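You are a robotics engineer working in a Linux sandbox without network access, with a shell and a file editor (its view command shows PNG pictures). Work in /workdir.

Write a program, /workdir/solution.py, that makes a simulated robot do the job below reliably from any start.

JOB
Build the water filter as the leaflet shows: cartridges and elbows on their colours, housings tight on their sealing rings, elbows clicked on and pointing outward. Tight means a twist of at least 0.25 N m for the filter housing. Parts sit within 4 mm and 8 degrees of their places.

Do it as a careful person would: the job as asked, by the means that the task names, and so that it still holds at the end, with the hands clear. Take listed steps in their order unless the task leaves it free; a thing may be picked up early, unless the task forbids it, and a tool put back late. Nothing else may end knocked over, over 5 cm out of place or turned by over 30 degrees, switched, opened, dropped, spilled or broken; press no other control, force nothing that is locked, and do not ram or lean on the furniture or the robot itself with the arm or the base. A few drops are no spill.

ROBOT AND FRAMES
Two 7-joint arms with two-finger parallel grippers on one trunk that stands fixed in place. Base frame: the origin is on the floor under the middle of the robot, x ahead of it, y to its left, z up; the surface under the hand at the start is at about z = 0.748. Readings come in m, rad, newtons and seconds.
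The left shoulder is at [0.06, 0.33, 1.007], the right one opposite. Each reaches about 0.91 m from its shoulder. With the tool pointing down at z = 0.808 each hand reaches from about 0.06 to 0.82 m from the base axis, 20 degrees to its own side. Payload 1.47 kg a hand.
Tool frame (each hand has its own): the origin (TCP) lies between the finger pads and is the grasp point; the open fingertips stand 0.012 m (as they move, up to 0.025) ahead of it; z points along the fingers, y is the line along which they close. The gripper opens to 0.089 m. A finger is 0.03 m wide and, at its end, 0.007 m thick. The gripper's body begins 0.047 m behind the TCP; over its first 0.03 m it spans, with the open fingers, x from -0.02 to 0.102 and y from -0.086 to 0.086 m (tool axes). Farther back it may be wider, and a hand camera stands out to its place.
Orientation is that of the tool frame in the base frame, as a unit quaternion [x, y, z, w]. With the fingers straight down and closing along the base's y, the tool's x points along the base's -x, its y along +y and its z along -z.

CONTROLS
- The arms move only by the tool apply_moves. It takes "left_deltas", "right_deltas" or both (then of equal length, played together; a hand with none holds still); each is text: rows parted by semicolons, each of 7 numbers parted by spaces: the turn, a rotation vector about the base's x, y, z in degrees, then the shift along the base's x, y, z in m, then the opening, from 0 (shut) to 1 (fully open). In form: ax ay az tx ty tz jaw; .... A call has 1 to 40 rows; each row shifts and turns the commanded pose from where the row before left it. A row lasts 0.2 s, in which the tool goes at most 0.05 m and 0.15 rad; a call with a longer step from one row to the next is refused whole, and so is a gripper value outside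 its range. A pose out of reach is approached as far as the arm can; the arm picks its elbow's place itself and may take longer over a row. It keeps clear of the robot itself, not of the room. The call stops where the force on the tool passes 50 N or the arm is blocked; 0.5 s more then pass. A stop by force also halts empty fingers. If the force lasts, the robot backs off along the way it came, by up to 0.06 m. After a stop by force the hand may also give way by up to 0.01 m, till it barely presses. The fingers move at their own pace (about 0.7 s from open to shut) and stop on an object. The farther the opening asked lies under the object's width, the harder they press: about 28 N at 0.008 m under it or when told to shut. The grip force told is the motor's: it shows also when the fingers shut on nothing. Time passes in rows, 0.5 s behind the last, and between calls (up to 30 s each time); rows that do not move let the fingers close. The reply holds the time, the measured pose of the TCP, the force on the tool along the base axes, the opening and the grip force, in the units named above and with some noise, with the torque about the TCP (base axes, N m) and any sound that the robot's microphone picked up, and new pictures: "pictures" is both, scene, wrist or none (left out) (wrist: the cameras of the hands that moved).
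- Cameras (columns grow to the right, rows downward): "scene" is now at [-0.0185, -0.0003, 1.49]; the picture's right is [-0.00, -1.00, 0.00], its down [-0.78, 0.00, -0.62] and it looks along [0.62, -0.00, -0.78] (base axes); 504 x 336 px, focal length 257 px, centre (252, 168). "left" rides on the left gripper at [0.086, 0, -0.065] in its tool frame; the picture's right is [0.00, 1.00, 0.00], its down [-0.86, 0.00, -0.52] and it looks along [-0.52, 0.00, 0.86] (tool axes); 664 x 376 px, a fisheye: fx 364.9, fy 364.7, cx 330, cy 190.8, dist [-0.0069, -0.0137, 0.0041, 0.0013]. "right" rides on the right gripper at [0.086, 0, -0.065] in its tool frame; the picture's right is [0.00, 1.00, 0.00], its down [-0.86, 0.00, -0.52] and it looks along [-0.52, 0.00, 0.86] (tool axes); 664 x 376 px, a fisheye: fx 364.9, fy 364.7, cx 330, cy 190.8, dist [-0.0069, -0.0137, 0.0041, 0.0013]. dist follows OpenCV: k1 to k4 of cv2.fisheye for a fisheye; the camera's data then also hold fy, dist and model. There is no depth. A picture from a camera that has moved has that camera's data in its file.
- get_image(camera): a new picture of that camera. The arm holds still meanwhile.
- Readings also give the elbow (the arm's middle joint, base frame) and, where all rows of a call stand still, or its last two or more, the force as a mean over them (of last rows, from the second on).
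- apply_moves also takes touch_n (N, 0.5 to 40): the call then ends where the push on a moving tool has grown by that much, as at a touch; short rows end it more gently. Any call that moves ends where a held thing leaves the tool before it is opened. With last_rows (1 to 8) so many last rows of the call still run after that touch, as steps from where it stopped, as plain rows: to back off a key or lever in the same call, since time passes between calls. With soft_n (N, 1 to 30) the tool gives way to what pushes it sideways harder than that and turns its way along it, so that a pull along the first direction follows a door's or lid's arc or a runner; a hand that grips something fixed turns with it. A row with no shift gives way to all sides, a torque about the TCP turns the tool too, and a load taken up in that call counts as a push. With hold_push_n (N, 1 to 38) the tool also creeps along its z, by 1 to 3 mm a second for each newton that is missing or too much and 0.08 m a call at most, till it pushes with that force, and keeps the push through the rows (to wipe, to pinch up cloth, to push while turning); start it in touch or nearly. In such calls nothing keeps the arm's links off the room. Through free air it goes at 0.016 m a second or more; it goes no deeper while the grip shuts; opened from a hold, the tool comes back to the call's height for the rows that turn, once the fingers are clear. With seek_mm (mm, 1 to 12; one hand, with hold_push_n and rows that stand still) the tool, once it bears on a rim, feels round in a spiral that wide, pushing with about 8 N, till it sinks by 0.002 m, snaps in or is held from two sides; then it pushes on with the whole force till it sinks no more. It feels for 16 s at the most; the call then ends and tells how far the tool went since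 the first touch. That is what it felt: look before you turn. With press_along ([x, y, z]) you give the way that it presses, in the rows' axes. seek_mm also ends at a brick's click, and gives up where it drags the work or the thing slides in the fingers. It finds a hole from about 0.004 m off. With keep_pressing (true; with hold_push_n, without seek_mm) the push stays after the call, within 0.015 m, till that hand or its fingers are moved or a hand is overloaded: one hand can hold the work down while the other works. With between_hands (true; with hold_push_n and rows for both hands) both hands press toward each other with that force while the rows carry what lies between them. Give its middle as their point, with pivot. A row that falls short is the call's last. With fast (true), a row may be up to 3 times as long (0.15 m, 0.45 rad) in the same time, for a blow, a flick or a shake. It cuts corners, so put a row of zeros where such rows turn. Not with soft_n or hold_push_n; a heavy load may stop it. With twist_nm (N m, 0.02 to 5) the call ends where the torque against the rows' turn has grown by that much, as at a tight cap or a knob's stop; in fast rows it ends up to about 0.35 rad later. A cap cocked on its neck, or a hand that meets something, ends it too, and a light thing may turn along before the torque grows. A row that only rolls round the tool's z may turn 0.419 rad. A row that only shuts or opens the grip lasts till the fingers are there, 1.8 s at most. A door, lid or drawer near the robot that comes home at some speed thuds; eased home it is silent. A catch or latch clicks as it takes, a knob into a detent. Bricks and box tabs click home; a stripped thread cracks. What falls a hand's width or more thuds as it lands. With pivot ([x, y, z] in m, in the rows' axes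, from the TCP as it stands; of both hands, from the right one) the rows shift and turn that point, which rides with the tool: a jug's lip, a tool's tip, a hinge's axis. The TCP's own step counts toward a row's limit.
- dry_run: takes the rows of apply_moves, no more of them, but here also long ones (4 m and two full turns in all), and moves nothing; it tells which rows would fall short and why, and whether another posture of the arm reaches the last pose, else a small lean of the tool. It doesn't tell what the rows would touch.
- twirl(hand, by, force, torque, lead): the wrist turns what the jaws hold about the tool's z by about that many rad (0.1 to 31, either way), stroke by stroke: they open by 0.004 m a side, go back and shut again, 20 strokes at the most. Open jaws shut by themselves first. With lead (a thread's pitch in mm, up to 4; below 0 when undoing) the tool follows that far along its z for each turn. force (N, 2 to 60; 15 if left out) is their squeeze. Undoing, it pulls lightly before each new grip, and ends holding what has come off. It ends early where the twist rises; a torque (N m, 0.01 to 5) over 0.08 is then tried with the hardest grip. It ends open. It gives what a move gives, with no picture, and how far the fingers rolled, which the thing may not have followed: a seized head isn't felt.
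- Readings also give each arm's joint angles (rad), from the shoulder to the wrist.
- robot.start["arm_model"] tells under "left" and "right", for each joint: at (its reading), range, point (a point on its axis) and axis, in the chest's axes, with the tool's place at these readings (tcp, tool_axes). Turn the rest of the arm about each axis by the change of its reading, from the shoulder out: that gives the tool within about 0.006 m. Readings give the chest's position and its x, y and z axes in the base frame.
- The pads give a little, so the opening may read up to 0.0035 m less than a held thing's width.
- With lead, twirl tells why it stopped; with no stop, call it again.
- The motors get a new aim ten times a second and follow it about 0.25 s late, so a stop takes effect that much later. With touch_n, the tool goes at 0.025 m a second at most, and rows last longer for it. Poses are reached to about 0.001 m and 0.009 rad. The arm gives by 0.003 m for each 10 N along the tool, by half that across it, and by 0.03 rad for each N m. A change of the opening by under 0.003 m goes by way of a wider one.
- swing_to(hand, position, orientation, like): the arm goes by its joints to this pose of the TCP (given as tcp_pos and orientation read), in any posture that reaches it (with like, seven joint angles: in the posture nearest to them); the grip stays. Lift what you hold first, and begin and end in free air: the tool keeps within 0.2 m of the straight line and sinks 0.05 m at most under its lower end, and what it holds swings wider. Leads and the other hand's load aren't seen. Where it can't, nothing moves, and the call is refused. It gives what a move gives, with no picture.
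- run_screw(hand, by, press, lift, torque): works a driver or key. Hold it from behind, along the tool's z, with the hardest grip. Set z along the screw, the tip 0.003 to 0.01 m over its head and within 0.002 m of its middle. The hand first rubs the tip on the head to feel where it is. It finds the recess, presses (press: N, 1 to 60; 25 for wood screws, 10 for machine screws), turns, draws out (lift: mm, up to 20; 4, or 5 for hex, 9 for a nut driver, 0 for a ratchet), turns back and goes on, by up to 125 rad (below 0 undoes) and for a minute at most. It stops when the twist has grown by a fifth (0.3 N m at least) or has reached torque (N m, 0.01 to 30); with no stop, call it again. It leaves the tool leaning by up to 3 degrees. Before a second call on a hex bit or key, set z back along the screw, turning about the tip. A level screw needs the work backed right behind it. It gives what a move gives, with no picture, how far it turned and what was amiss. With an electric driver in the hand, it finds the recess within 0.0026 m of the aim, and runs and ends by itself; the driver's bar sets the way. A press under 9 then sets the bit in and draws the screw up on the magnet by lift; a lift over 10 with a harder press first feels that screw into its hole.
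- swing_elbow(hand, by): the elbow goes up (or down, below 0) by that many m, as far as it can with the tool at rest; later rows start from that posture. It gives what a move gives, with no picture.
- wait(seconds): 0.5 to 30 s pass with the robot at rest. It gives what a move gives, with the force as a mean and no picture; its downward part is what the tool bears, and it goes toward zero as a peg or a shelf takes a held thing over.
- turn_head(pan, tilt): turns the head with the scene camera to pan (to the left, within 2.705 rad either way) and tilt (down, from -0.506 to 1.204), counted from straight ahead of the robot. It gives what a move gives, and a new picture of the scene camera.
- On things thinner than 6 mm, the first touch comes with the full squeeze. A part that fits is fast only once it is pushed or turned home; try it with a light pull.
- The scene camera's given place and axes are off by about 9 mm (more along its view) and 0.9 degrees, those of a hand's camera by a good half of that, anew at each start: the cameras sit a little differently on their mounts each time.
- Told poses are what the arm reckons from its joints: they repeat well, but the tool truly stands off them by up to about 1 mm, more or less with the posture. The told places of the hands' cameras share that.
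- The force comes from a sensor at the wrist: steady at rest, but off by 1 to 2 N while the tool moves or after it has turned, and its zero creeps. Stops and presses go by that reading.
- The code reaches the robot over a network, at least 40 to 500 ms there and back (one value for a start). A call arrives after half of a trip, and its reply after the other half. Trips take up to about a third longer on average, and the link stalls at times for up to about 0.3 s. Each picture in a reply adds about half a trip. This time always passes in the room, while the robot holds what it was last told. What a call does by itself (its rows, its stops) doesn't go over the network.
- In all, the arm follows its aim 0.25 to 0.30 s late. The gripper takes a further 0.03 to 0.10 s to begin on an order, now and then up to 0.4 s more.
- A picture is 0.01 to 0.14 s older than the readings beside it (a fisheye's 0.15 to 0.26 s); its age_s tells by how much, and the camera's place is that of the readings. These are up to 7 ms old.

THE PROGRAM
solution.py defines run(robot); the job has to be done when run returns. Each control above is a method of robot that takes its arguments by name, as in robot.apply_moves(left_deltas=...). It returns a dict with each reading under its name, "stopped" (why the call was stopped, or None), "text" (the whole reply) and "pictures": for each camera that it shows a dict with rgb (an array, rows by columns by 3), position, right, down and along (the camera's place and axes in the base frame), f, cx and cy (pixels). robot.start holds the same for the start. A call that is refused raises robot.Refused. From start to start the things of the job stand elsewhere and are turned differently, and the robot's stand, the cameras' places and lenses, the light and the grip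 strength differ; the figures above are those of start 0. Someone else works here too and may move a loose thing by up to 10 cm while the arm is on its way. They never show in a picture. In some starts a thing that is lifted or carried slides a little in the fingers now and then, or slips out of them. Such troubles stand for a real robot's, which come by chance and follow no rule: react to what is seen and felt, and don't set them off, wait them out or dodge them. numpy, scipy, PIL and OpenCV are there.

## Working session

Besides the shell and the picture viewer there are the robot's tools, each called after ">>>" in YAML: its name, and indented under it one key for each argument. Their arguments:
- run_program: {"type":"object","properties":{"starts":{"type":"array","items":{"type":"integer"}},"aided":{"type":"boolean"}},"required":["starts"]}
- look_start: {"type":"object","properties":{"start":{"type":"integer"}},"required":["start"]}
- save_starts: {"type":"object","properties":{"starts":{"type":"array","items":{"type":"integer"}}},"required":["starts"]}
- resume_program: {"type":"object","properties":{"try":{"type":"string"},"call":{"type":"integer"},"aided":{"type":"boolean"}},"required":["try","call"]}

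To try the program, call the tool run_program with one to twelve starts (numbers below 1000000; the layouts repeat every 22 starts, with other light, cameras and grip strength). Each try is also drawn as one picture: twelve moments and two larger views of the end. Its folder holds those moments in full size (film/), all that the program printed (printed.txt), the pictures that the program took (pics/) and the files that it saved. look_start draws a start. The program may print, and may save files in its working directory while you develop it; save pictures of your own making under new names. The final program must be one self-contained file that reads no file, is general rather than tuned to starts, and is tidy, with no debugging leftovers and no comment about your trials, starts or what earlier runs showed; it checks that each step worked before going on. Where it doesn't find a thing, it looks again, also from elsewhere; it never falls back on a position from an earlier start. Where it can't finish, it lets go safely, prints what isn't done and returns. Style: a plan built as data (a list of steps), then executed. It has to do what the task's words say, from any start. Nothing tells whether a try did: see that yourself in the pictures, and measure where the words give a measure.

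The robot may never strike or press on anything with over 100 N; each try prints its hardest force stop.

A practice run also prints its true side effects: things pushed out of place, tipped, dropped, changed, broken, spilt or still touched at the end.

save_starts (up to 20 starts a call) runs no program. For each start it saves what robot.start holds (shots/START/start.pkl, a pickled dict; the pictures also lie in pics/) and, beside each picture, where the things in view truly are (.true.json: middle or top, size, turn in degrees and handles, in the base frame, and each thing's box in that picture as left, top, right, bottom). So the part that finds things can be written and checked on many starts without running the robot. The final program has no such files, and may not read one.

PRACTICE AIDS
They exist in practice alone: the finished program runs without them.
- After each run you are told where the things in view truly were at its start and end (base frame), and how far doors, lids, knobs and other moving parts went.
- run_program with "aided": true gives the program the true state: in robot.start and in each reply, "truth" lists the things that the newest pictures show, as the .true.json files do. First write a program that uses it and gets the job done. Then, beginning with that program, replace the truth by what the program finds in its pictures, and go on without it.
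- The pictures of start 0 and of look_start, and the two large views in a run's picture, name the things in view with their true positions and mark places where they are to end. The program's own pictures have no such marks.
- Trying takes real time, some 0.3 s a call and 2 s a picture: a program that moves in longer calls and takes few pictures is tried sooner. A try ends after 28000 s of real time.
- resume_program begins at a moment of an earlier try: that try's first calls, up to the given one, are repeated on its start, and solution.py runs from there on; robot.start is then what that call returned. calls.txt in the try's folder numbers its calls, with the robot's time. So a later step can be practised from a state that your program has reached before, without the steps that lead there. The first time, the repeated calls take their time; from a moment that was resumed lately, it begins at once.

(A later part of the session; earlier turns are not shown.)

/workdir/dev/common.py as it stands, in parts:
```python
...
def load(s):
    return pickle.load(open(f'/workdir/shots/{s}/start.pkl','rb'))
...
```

View /workdir/dev/m0.png

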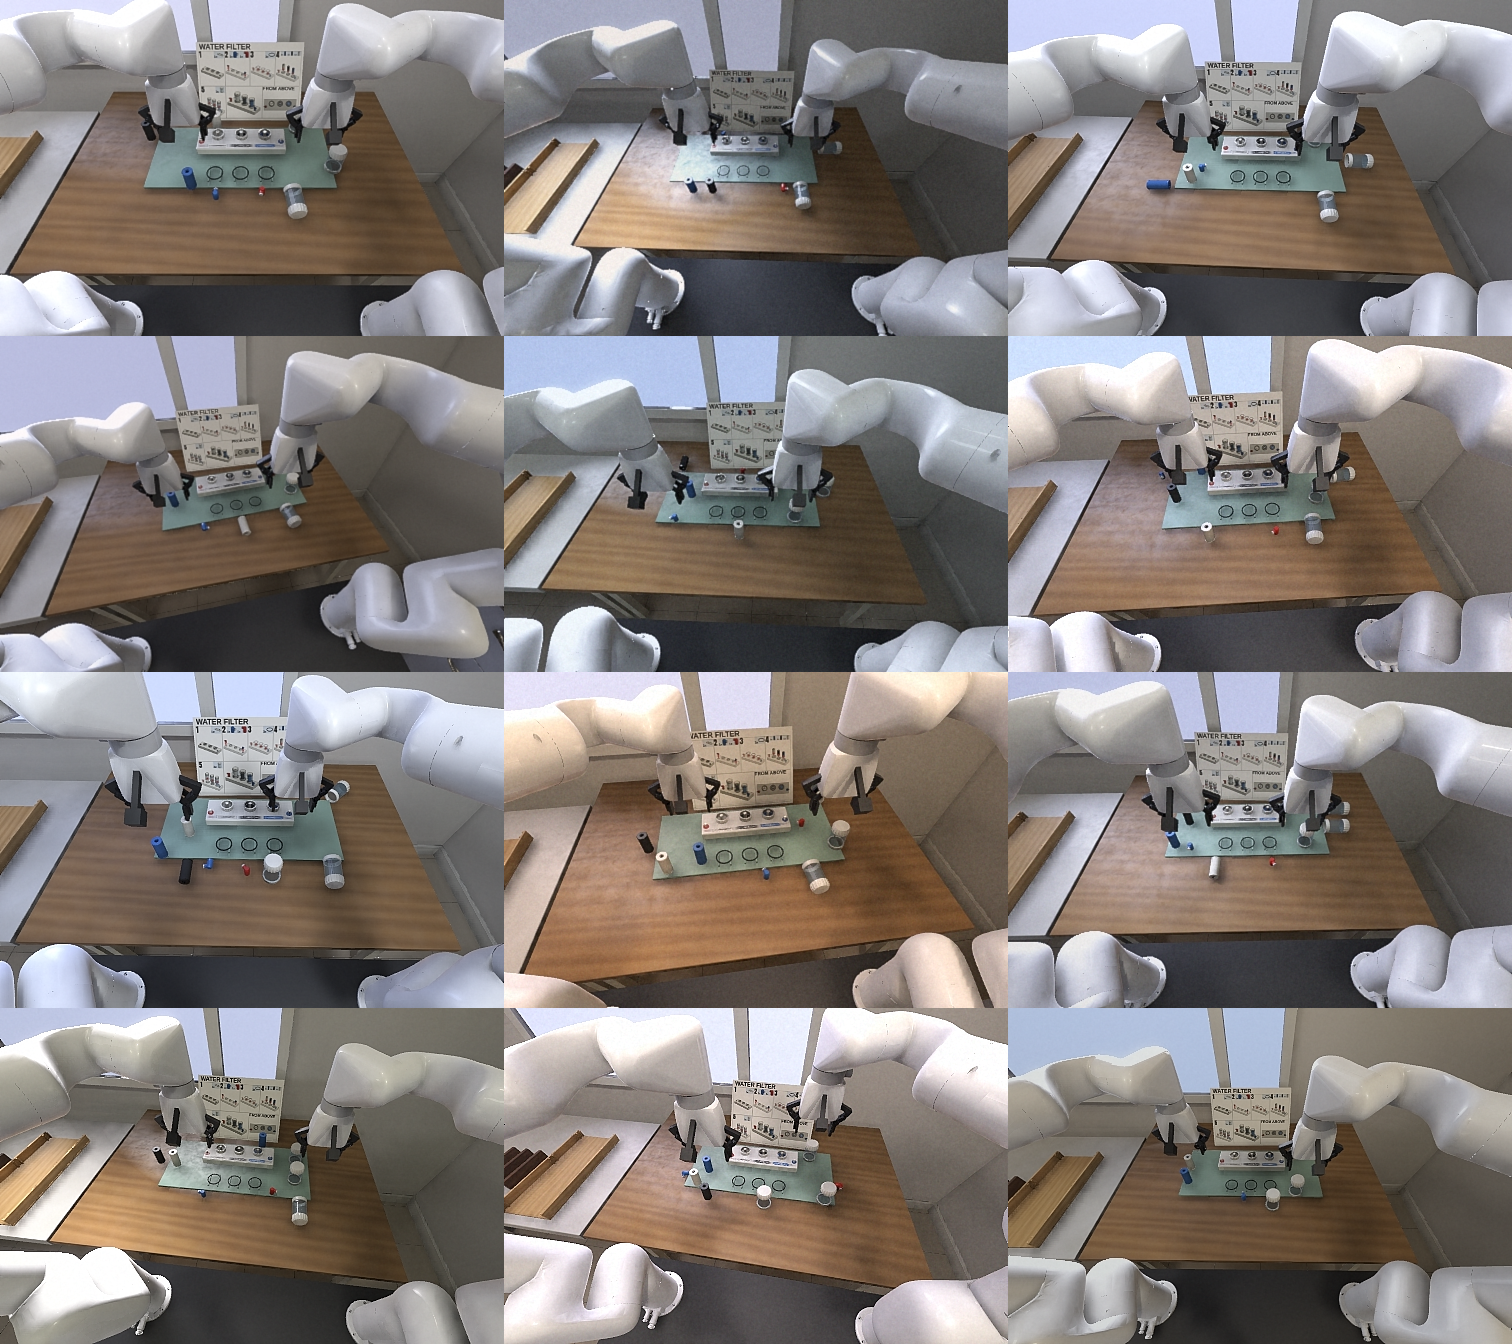

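View /workdir/dev/m1.png

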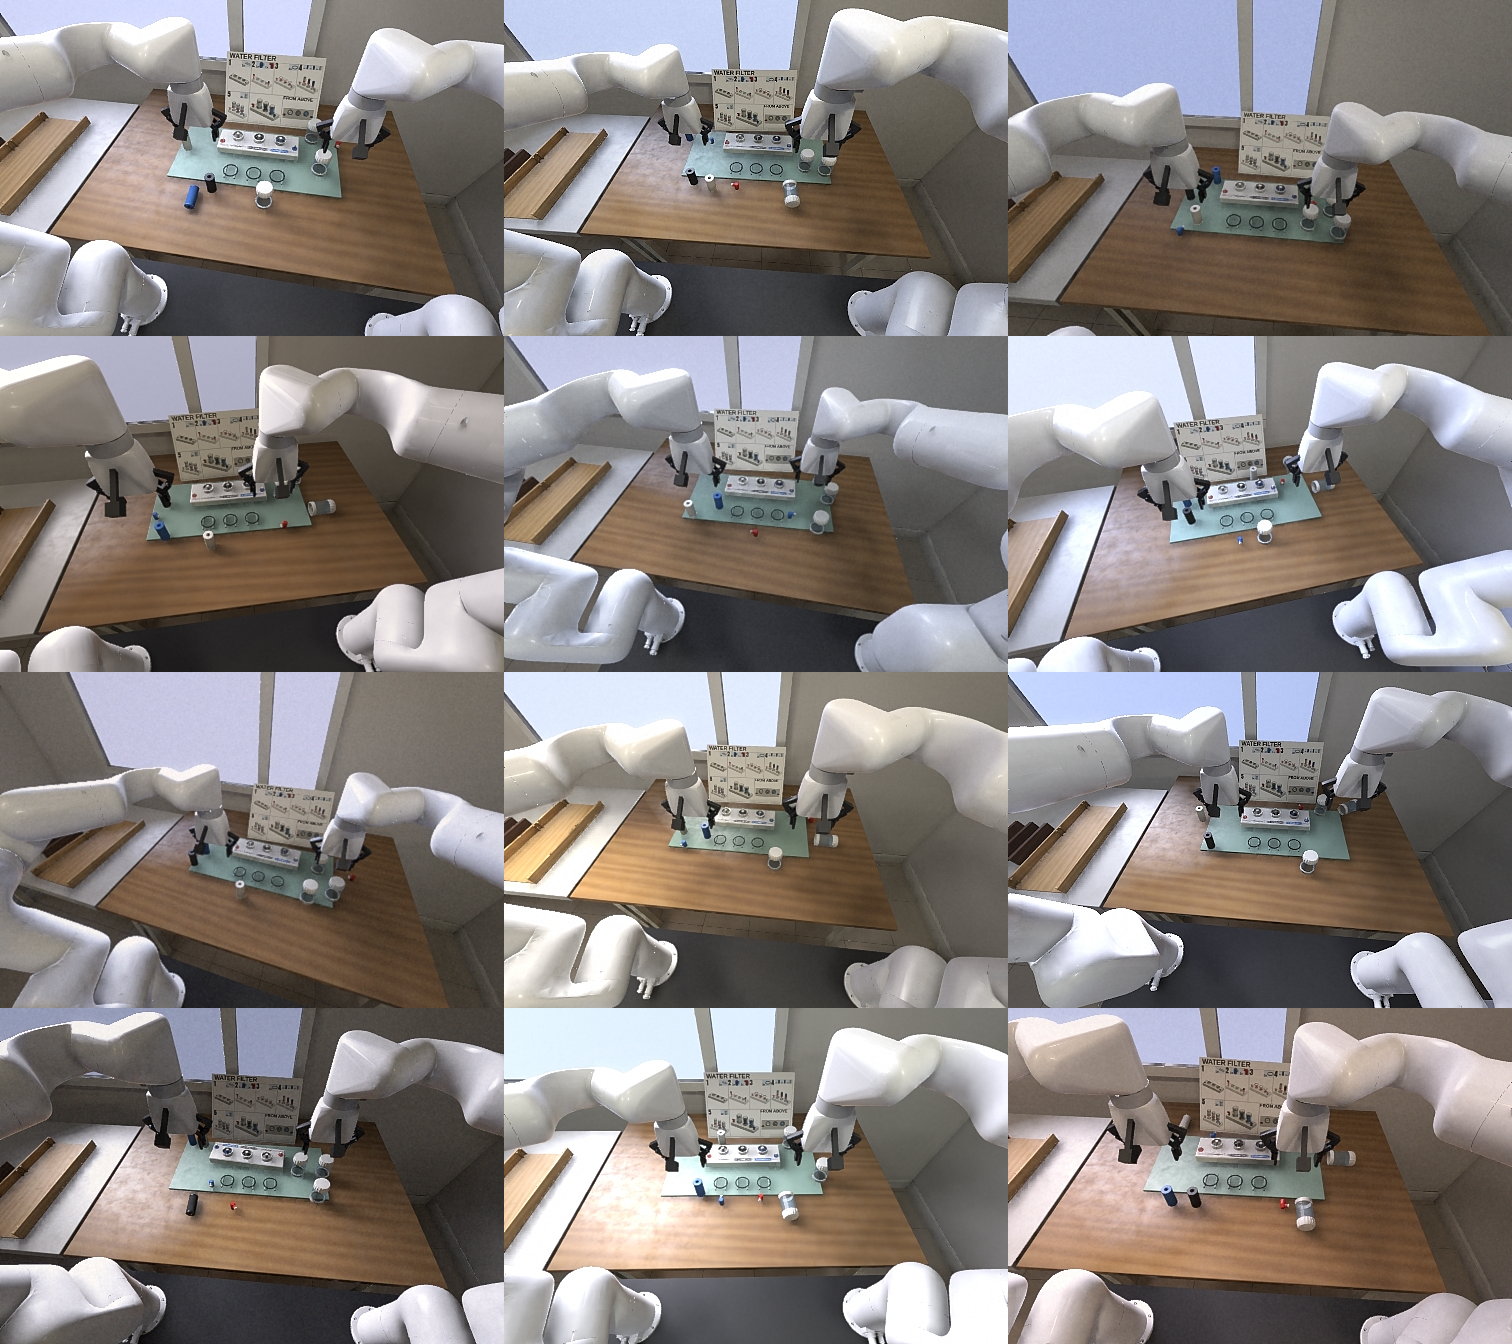

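```bash
cd /workdir; cat > dev/lib0.py <<'E'
import numpy as np, cv2, pickle, time
from scipy.spatial.transform import Rotation as Rot
DOWN=np.array([[-1.,0,0],[0,1,0],[0,0,-1]])
def rz(a): return Rot.from_euler('z',a,degrees=True).as_matrix()
def ry(a): return Rot.from_euler('y',a,degrees=True).as_matrix()
def rx(a): return Rot.from_euler('x',a,degrees=True).as_matrix()
CAMP=np.array([0.086,0,-0.065]); CAMA=np.array([-0.5175,0,0.8557])
class Bot:
    def __init__(s,robot):
        s.r=robot; s.last=robot.start; s.jaw={h:min(1,robot.start[h+'_width']/0.0887) for h in('left','right')}; s.n=0
    def pose(s,h): return np.array(s.last[h+'_tcp_pos']),Rot.from_quat(s.last[h+'_orientation']).as_matrix()
    def rows(s,h,rows,**kw):
        txt=';'.join(' '.join('%.5f'%v for v in r) for r in rows)
        s.last=s.r.apply_moves(**{h+'_deltas':txt},**kw); return s.last
    def go(s,h,p=None,R=None,jaw=None,step=0.04,rstep=0.14,tail=0,**kw):
        p0,R0=s.pose(h)
        p=p0 if p is None else np.array(p,float); R=R0 if R is None else R
        if jaw is not None: s.jaw[h]=jaw
        w=Rot.from_matrix(R@R0.T).as_rotvec(); d=p-p0
        n=int(max(1,np.ceil(np.linalg.norm(d)/step),np.ceil(np.linalg.norm(w)/rstep)))
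        rows=[list(np.degrees(w)/n)+list(d/n)+[s.jaw[h]]]*n+[[0]*6+[s.jaw[h]]]*tail
        r=s.rows(h,rows,**kw)
        p1,R1=s.pose(h)
        print(h,'t',r['t'],'go',p.round(4),'err',((p1-p)*1000).round(1),np.degrees(Rot.from_matrix(R1@R.T).as_rotvec()).round(2),'F',r[h+'_contact_force'],'M',r[h+'_moment'],'w',r[h+'_width'],r[h+'_grasp_force'],r['stopped'], [l for l in r['text'].split('\n') if 'sound' in l or 'heard' in l])
        return r
    def snap(s,cam,name):
        r=s.r.get_image(camera=cam)
        pickle.dump(r,open(f'{name}.pkl','wb'))
        return r
    def view(s,h,target,R,dist,name):
        c=np.array(target)-R@CAMA*dist
        s.go(h,c-R@CAMP,R)
        return s.snap(h,name)
E
cat dev/lib0.py > solution.py; cat >> solution.py <<'E'
def run(robot):
    b=Bot(robot)
    print(robot.start.get('truth'))
    b.go('right',[0.35,-0.35,1.05])
    print(b.last['text']); print(b.last.keys())
    r=b.view('left',[0.85,0.04,0.93],ry(-45)@DOWN,0.38,'leaf0')
    print(r['text'],r.keys())
    for i,(y,z) in enumerate([(0.15,1.0),(-0.07,1.0),(-0.07,0.86),(0.15,0.86)]):
        b.view('left',[0.85,y,z],ry(-45 if z>0.9 else -28)@DOWN,0.2,f'leaf{i+1}')
    b.go('left',[0.6,0.04,1.0],DOWN)
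    b.view('left',[0.67,0.04,0.8],DOWN,0.25,'base0')
    b.view('left',[0.67,0.13,0.8],DOWN,0.15,'base1')
    b.view('left',[0.67,-0.05,0.8],DOWN,0.15,'base2')
    b.view('left',[0.67,0.04,0.8],ry(25)@DOWN,0.18,'base3')
    b.view('left',[0.67,0.04,0.81],ry(-25)@DOWN,0.22,'base4')
    b.view('left',[0.525,0.04,0.77],DOWN,0.15,'ring')
    b.view('left',[0.44,0.11,0.76],DOWN,0.16,'elb')
    b.go('left',[0.4,0.3,1.05],DOWN)
    b.view('right',[0.405,-0.138,0.78],DOWN,0.18,'hl')
    b.view('right',[0.45,-0.033,0.76],DOWN,0.17,'elr')
    b.view('right',[0.405,-0.138,0.88],DOWN,0.18,'h0')
    b.view('right',[0.556,-0.289,0.82],ry(-25)@DOWN,0.2,'hs')
    b.go('right',[0.3,-0.45,1.05],DOWN)
    b.go('left',[0.3,0.45,1.05],DOWN)
    b.snap('scene','scene')
    print(robot.dry_run(left_deltas='0 0 0 0.55 0 -0.28 1; 0 0 0 0.1 0 0 1'))
E
```

```text
(no output)
```

>>> run_program:
  starts: [0]
  aided: true

```text
start 0: the program ran to its end; ended at 46 s after 39 calls; force stops 0; side effects: none; picture: runs/004_start0/film.png
truly, at the start (base frame, m): filter base middle [0.67, 0.04, 0.79], turned -90.0 degrees; sealing ring middle [0.525, 0.13, 0.77], turned -90.0 degrees; white filter cartridge middle [0.761, 0.141, 0.8], turned -176.0 degrees; sealing ring middle [0.525, 0.04, 0.77], turned -90.0 degrees; black filter cartridge middle [0.72, 0.405, 0.788], turned 33.0 degrees; sealing ring middle [0.525, -0.05, 0.77], turned -90.0 degrees; blue filter cartridge middle [0.478, 0.206, 0.8], turned 113.0 degrees; filter housing middle [0.405, -0.138, 0.777], turned 96.0 degrees; filter housing middle [0.757, -0.178, 0.809], turned 81.0 degrees; filter housing middle [0.556, -0.289, 0.809], turned -146.0 degrees; red elbow connector middle [0.45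, -0.033, 0.764], turned -12.0 degrees; blue elbow connector middle [0.439, 0.12, 0.764], turned 0.0 degrees; green draining board middle [0.62, 0.04, 0.758], turned -90.0 degrees
truly, at the end (base frame, m): filter base middle [0.67, 0.04, 0.79], turned -90.0 degrees; sealing ring middle [0.525, 0.13, 0.77], turned -90.0 degrees; white filter cartridge middle [0.761, 0.141, 0.8], turned -176.0 degrees; sealing ring middle [0.525, 0.04, 0.77], turned -90.0 degrees; black filter cartridge middle [0.72, 0.405, 0.788], turned 33.0 degrees; sealing ring middle [0.525, -0.05, 0.77], turned -90.0 degrees; blue filter cartridge middle [0.478, 0.206, 0.8], turned 113.0 degrees; filter housing middle [0.405, -0.138, 0.777], turned 96.0 degrees; filter housing middle [0.757, -0.178, 0.809], turned 81.0 degrees; filter housing middle [0.556, -0.289, 0.809], turned -146.0 degrees; red elbow connector middle [0.45, -0.033, 0.764], turned -12.0 degrees; blue elbow connector middle [0.439, 0.12, 0.764], turned 0.0 degrees
02] F [-0.2, 0.5, 0.0] M [-0.06, -0.02, -0.03] w 0.0887 0.2 None []
right t 43.3 go [ 0.3  -0.45  1.05] err [-0.1 -0.2  0.9] [-0.11 -0.57  0.  ] F [-0.2, -0.2, -0.3] M [0.03, -0.02, 0.0] w 0.0887 0.0 None []
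left t 45.2 go [0.3  0.45 1.05] err [-0.1  0.  -0.3] [-0.11  0.23 -0.34] F [0.2, -0.2, 0.3] M [0.03, 0.02, -0.01] w 0.0887 0.0 None []
{'stopped': None, 'text': 'left hand would fall short: row 1, 2 (row 1: joint 7 at its end (1 is at the shoulder); short by 0.092 m and 0.0 rad; no clear posture reaches the last pose from here)', 'left hand would fall short': 'row 1, 2 (row 1: joint 7 at its end (1 is at the shoulder); short by 0.092 m and 0.0 rad; no clear posture reaches the last pose from here)', 'truth': [{'name': 'filter base', 'centre': [0.67, 0.04, 0.79], 'size': [0.33, 0.11, 0.06], 'yaw': -90.0, 'tilt': 0, 'foot_top_z': [0.76, 0.82]}, {'name': 'sealing ring', 'centre': [0.525, 0.13, 0.77], 'size': [0.059, 0.059, 0.004], 'yaw': -90.0, 'tilt': 0, 'foot_top_z': [0.768, 0.773]}, {'name': 'white filter cartridge', 'centre': [0.761, 0.141, 0.8], 'size': [0.036, 0.036, 0.08], 'yaw': -176.0, 'tilt': 0, 'foot_top_z': [0.76, 0.84]}, {'name': 'sealing ring', 'centre': [0.525, 0.04, 0.77], 'size': [0.059, 0.059, 0.004], 'yaw': -90.0, 'tilt': 0, 'foot_top_z': [0.768, 0.773]}, {'name': 'black filter cartridge', 'centre': [0.72, 0.405, 0.788], 'size': [0.036, 0.036, 0.08], 'yaw': 33.0, 'tilt': 0, 'foot_top_z': [0.748, 0.828]}, {'name': 'sealing ring', 'centre': [0.525, -0.05, 0.77], 'size': [0.059, 0.059, 0.004], 'yaw': -90.0, 'tilt': 0, 'foot_top_z': [0.768, 0.773]}, {'name': 'blue filter cartridge', 'centre': [0.478, 0.206, 0.8], 'size': [0.036, 0.036, 0.08], 'yaw': 113.0, 'tilt': 0, 'foot_top_z': [0.76, 0.84]}, {'name': 'filter housing', 'centre': [0.405, -0.138, 0.777], 'size': [0.059, 0.059, 0.099], 'yaw': 96.0, 'tilt': 90, 'foot_top_z': [0.737, 0.817]}, {'name': 'filter housing', 'centre': [0.757, -0.178, 0.809], 'size': [0.059, 0.059, 0.099], 'yaw': 81.0, 'tilt': 0, 'foot_top_z':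 [0.76, 0.859]}, {'name': 'filter housing', 'centre': [0.556, -0.289, 0.809], 'size': [0.059, 0.059, 0.099], 'yaw': -146.0, 'tilt': 0, 'foot_top_z': [0.76, 0.859]}, {'name': 'red elbow connector', 'centre': [0.45, -0.033, 0.764], 'size': [0.027, 0.02, 0.033], 'yaw': -12.0, 'tilt': 0, 'foot_top_z': [0.748, 0.781]}, {'name': 'blue elbow connector', 'centre': [0.439, 0.12, 0.764], 'size': [0.027, 0.02, 0.033], 'yaw': 0.0, 'tilt': 0, 'foot_top_z': [0.748, 0.781]}], 'pictures': {}}
```

```bash
cd /workdir/runs/004_start0; ls . pics film; cut -c1-400 printed.txt | head -120; cat calls.txt | head -20 | cut -c1-200
```

```text
.:
base0.pkl
base1.pkl
base2.pkl
base3.pkl
base4.pkl
calls.txt
elb.pkl
elr.pkl
film
film.png
h0.pkl
hl.pkl
hs.pkl
leaf0.pkl
leaf1.pkl
leaf2.pkl
leaf3.pkl
leaf4.pkl
pics
printed.txt
ring.pkl
scene.pkl
solution.py

film:
00_0s.png
01_7s.png
02_14s.png
03_14s.png
04_20s.png
05_27s.png
06_33s.png
07_39s.png
08_45s.png
09_45s.png
10_45s.png
11_46s.png

pics:
000_left.json
000_left.png
000_right.json
000_right.png
000_scene.json
000_scene.png
003_left.json
003_left.png
006_left.json
006_left.png
008_left.json
008_left.png
010_left.json
010_left.png
013_left.json
013_left.png
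016_left.json
016_left.png
019_left.json
019_left.png
021_left.json
021_left.png
023_left.json
023_left.png
026_left.json
026_left.png
028_left.json
028_left.png
030_left.json
030_left.png
034_right.json
034_right.png
036_right.json
036_right.png
039_right.json
039_right.png
041_right.json
041_right.png
045_scene.json
045_scene.png
[{'name': 'filter base', 'centre': [0.67, 0.04, 0.79], 'size': [0.33, 0.11, 0.06], 'yaw': -90.0, 'tilt': 0, 'foot_top_z': [0.76, 0.82]}, {'name': 'sealing ring', 'centre': [0.525, 0.13, 0.77], 'size': [0.059, 0.059, 0.004], 'yaw': -90.0, 'tilt': 0, 'foot_top_z': [0.768, 0.773]}, {'name': 'white filter cartridge', 'centre': [0.761, 0.141, 0.8], 'size': [0.036, 0.036, 0.08], 'yaw': -176.0, 'tilt': 0
right t 1.9 go [ 0.35 -0.35  1.05] err [-0.8 -0.7 -0.2] [ 0.11 -0.11  0.11] F [-0.1, 0.2, 0.0] M [-0.02, -0.01, -0.01] w 0.0887 0.1 None []
t: 1.9
left_tcp_pos: [0.4322, 0.1661, 1.0469]
left_orientation: [0.0, 1.0, 0.0, 0.001]
left_contact_force: [-0.1, 0.0, -0.3]
left_moment: [-0.03, -0.02, 0.01]
left_width: 0.0887
left_grasp_force: 0.0
left_joint angles: [0.695, -0.255, -0.246, 2.068, -0.065, 1.321, -2.67]
left_elbow: [0.0489, 0.3559, 1.303]
right_tcp_pos: [0.3492, -0.3507, 1.0498]
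right_orientation: [-0.001, 1.0, 0.001, 0.001]
right_contact_force: [-0.1, 0.2, 0.0]
right_moment: [-0.02, -0.01, -0.01]
right_width: 0.0887
right_grasp_force: 0.1
right_joint angles: [1.049, -0.981, -0.691, 2.332, -0.56, 1.648, -2.574]
right_elbow: [-0.0211, -0.5379, 1.2041]
right joints allow a turn about the tool's z of: [6.283, -1.396]
chest position: [0.0001, -0.0, 1.0069]
chest axes: [[1.0, -0.0001, 0.0], [0.0001, 1.0, 0.0], [0.0, 0.0, 1.0]]
head pan, tilt: [-0.003, 0.901]
dict_keys(['stopped', 'text', 't', 'left_tcp_pos', 'left_orientation', 'left_contact_force', 'left_moment', 'left_width', 'left_grasp_force', 'left_joint angles', 'left_elbow', 'right_tcp_pos', 'right_orientation', 'right_contact_force', 'right_moment', 'right_width', 'right_grasp_force', 'right_joint angles', 'right_elbow', "right joints allow a turn about the tool's z of", 'chest position', 'che
left t 3.9 go [0.5878 0.04   1.0357] err [-0.3  0.   0.2] [0.02 0.23 0.26] F [-0.4, -0.2, 0.0] M [-0.01, -0.05, 0.03] w 0.0887 0.1 None []
taken dict_keys(['stopped', 'text', 'taken', 'truth', 'pictures'])
left t 6.8 go [0.7626 0.15   1.0627] err [ 0.3 -0.4  0.2] [ 0.07 -0.18 -0.47] F [0.1, -0.3, 0.1] M [0.01, 0.01, 0.03] w 0.0887 0.0 None []
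left t 8.9 go [ 0.7626 -0.07    1.0627] err [-0.4 -0.1  0.1] [ 0.02 -0.03  0.26] F [0.1, -0.1, 0.3] M [0.0, 0.03, 0.02] w 0.0887 0.1 None []
left t 11.1 go [ 0.7847 -0.07    0.9455] err [-10.3   1.2  52.2] [-0.03 -7.64  0.11] F [0.0, -0.2, 0.5] M [-0.01, 0.04, 0.02] w 0.0887 0.0 None []
left t 14.2 go [0.7847 0.15   0.9455] err [-0.7 -1.8 -0.5] [-0.25 -0.24  0.06] F [-0.4, -0.1, 0.4] M [-0.01, -0.03, 0.01] w 0.0887 0.2 None []
left t 16.4 go [0.6  0.04 1.  ] err [-0.2  0.3  0.1] [ 0.23  0.11 -0.11] F [-0.4, -0.4, -0.2] M [0.03, -0.08, 0.01] w 0.0887 0.1 None []
left t 18.3 go [0.6266 0.04   0.9489] err [-0.2  1.6  1.2] [-0.11  0.11 -0.11] F [0.0, -0.4, -0.2] M [0.05, 0.0, 0.0] w 0.0887 0.1 None []
left t 20.1 go [0.6784 0.13   0.8634] err [-0.5  1.  -0.6] [-0.11  0.23  0.  ] F [0.0, 0.1, -0.1] M [-0.01, -0.01, -0.01] w 0.0887 0.1 None []
left t 23.0 go [ 0.6784 -0.05    0.8634] err [ 0.2 18.  -1.2] [ 0.34 -0.34  0.  ] F [0.0, -0.2, 0.0] M [0.01, 0.01, 0.01] w 0.0887 0.0 None []
left t 24.9 go [0.7011 0.04   0.8837] err [-22.9 -70.6 -20.6] [  0.23 -24.89  -0.05] F [-0.3, 0.1, -0.4] M [-0.03, -0.05, 0.0] w 0.0887 0.0 None []
left t 26.9 go [0.5927 0.04   0.9099] err [-0.7  0.3  0.2] [-0.25 -0.07  0.06] F [-0.6, 0.4, -0.3] M [-0.04, -0.09, -0.02] w 0.0887 0.0 None []
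left t 28.8 go [0.5334 0.04   0.8334] err [ 0.4 -0.7 -0.1] [ 0.11  0.23 -0.34] F [-0.2, -0.2, 0.1] M [0.03, -0.02, 0.0] w 0.0887 0.0 None []
left t 30.4 go [0.4432 0.11   0.8319] err [0.1 0.3 0.3] [-0.11 -0.23  0.23] F [-0.4, 0.1, -0.1] M [-0.01, -0.05, 0.0] w 0.0887 0.1 None []
left t 32.9 go [0.4  0.3  1.05] err [-0.3 -0.4 -0.3] [ 0.   -0.11  0.23] F [0.1, 0.0, -0.4] M [0.0, 0.02, 0.01] w 0.0887 0.0 None []
right t 35.2 go [ 0.3979 -0.138   0.869 ] err [ 0.1 -1.4 -0.2] [-0.23  0.23 -0.11] F [0.2, 0.0, 0.1] M [0.0, 0.02, 0.0] w 0.0887 0.1 None []
right t 36.9 go [ 0.448  -0.033   0.8405] err [0.5 1.4 0.3] [ 0.11 -0.34  0.  ] F [-0.4, 0.4, 0.0] M [-0.04, -0.06, 0.0] w 0.0887 0.0 None []
right t 38.8 go [ 0.3979 -0.138   0.969 ] err [-0.6 -1.1 -0.6] [0.46 0.11 0.23] F [-0.2, 0.1, 0.0] M [-0.01, -0.01, 0.0] w 0.0887 0.1 None []
right t 40.7 go [ 0.4953 -0.289   0.9088] err [-0.2  1.  -0.1] [-0.11  0.4  -0.02] F [-0.2, 0.5, 0.0] M [-0.06, -0.02, -0.03] w 0.0887 0.2 None []
right t 43.3 go [ 0.3  -0.45  1.05] err [-0.1 -0.2  0.9] [-0.11 -0.57  0.  ] F [-0.2, -0.2, -0.3] M [0.03, -0.02, 0.0] w 0.0887 0.0 None []
left t 45.2 go [0.3  0.45 1.05] err [-0.1  0.  -0.3] [-0.11  0.23 -0.34] F [0.2, -0.2, 0.3] M [0.03, 0.02, -0.01] w 0.0887 0.0 None []
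{'stopped': None, 'text': 'left hand would fall short: row 1, 2 (row 1: joint 7 at its end (1 is at the shoulder); short by 0.092 m and 0.0 rad; no clear posture reaches the last pose from here)', 'left hand would fall short': 'row 1, 2 (row 1: joint 7 at its end (1 is at the shoulder); short by 0.092 m and 0.0 rad; no clear posture reaches the last pose from here)', 'truth': [{'name': 'filter bas
1 1.9 s apply_moves
2 3.9 s apply_moves
3 4.0 s get_image
4 6.8 s apply_moves
5 6.9 s get_image
6 8.9 s apply_moves
7 9.0 s get_image
8 11.1 s apply_moves
9 11.3 s get_image
10 14.2 s apply_moves
11 14.4 s get_image
12 16.4 s apply_moves
13 18.3 s apply_moves
14 18.4 s get_image
15 20.1 s apply_moves
16 20.3 s get_image
17 23.0 s apply_moves
18 23.1 s get_image
19 24.9 s apply_moves
20 25.1 s get_image
```

View /workdir/runs/004_start0/film.png

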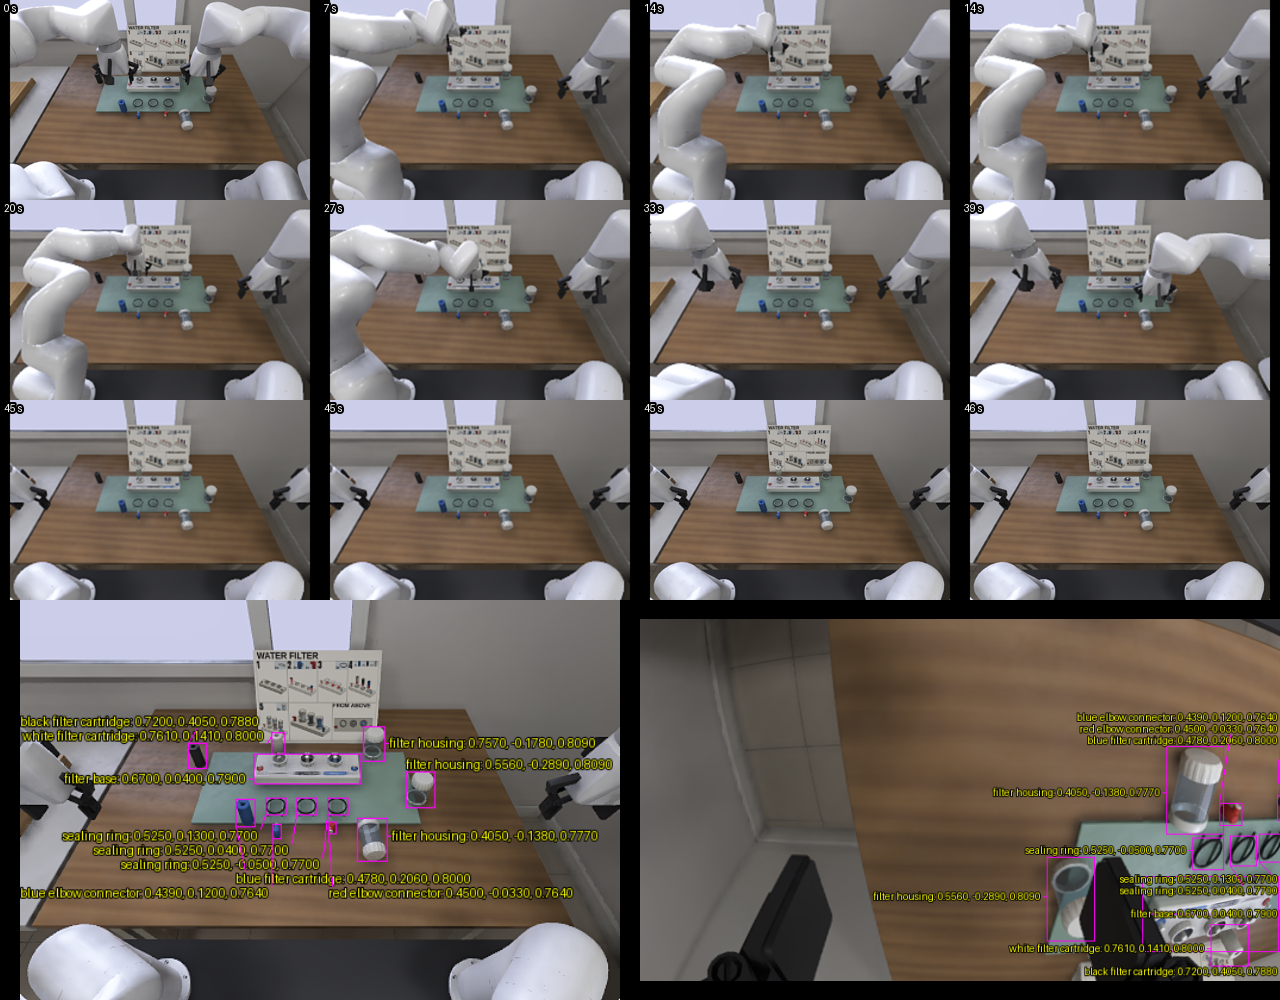

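```bash
cd /workdir; cat > dev/mont.py <<'E'
import sys,cv2,numpy as np,pickle
# usage: mont.py out cols scale flip files...
out,cols,sc,flip=sys.argv[1],int(sys.argv[2]),float(sys.argv[3]),int(sys.argv[4])
ims=[]
for f in sys.argv[5:]:
    if f.endswith('.pkl'):
        d=pickle.load(open(f,'rb')); 
        im=(list(d['pictures'].values())[0]['rgb'] if 'pictures' in d else d['rgb'])[...,::-1].copy()
    else: im=cv2.imread(f)
    if flip: im=im[::-1,::-1].copy()
    im=cv2.resize(im,None,fx=sc,fy=sc,interpolation=cv2.INTER_CUBIC if sc>1 else cv2.INTER_AREA)
    cv2.putText(im,f.split('/')[-1][:-4],(3,14),0,0.5,(0,255,255),1)
    ims.append(im)
H=max(i.shape[0] for i in ims);W=max(i.shape[1] for i in ims)
ims=[cv2.copyMakeBorder(i,0,H-i.shape[0],0,W-i.shape[1],0) for i in ims]
while len(ims)%cols: ims.append(ims[0]*0)
cv2.imwrite(out,np.vstack([np.hstack(ims[i:i+cols]) for i in range(0,len(ims),cols)]))
E
R=runs/004_start0; python3 dev/mont.py dev/a.png 2 1.3 1 $R/leaf?.pkl; python3 dev/mont.py dev/b.png 2 1.4 1 $R/base?.pkl $R/ring.pkl;  python3 dev/mont.py dev/c.png 2 1.4 1 $R/el?.pkl $R/hl.pkl $R/hs.pkl
```

```text
(no output)
```

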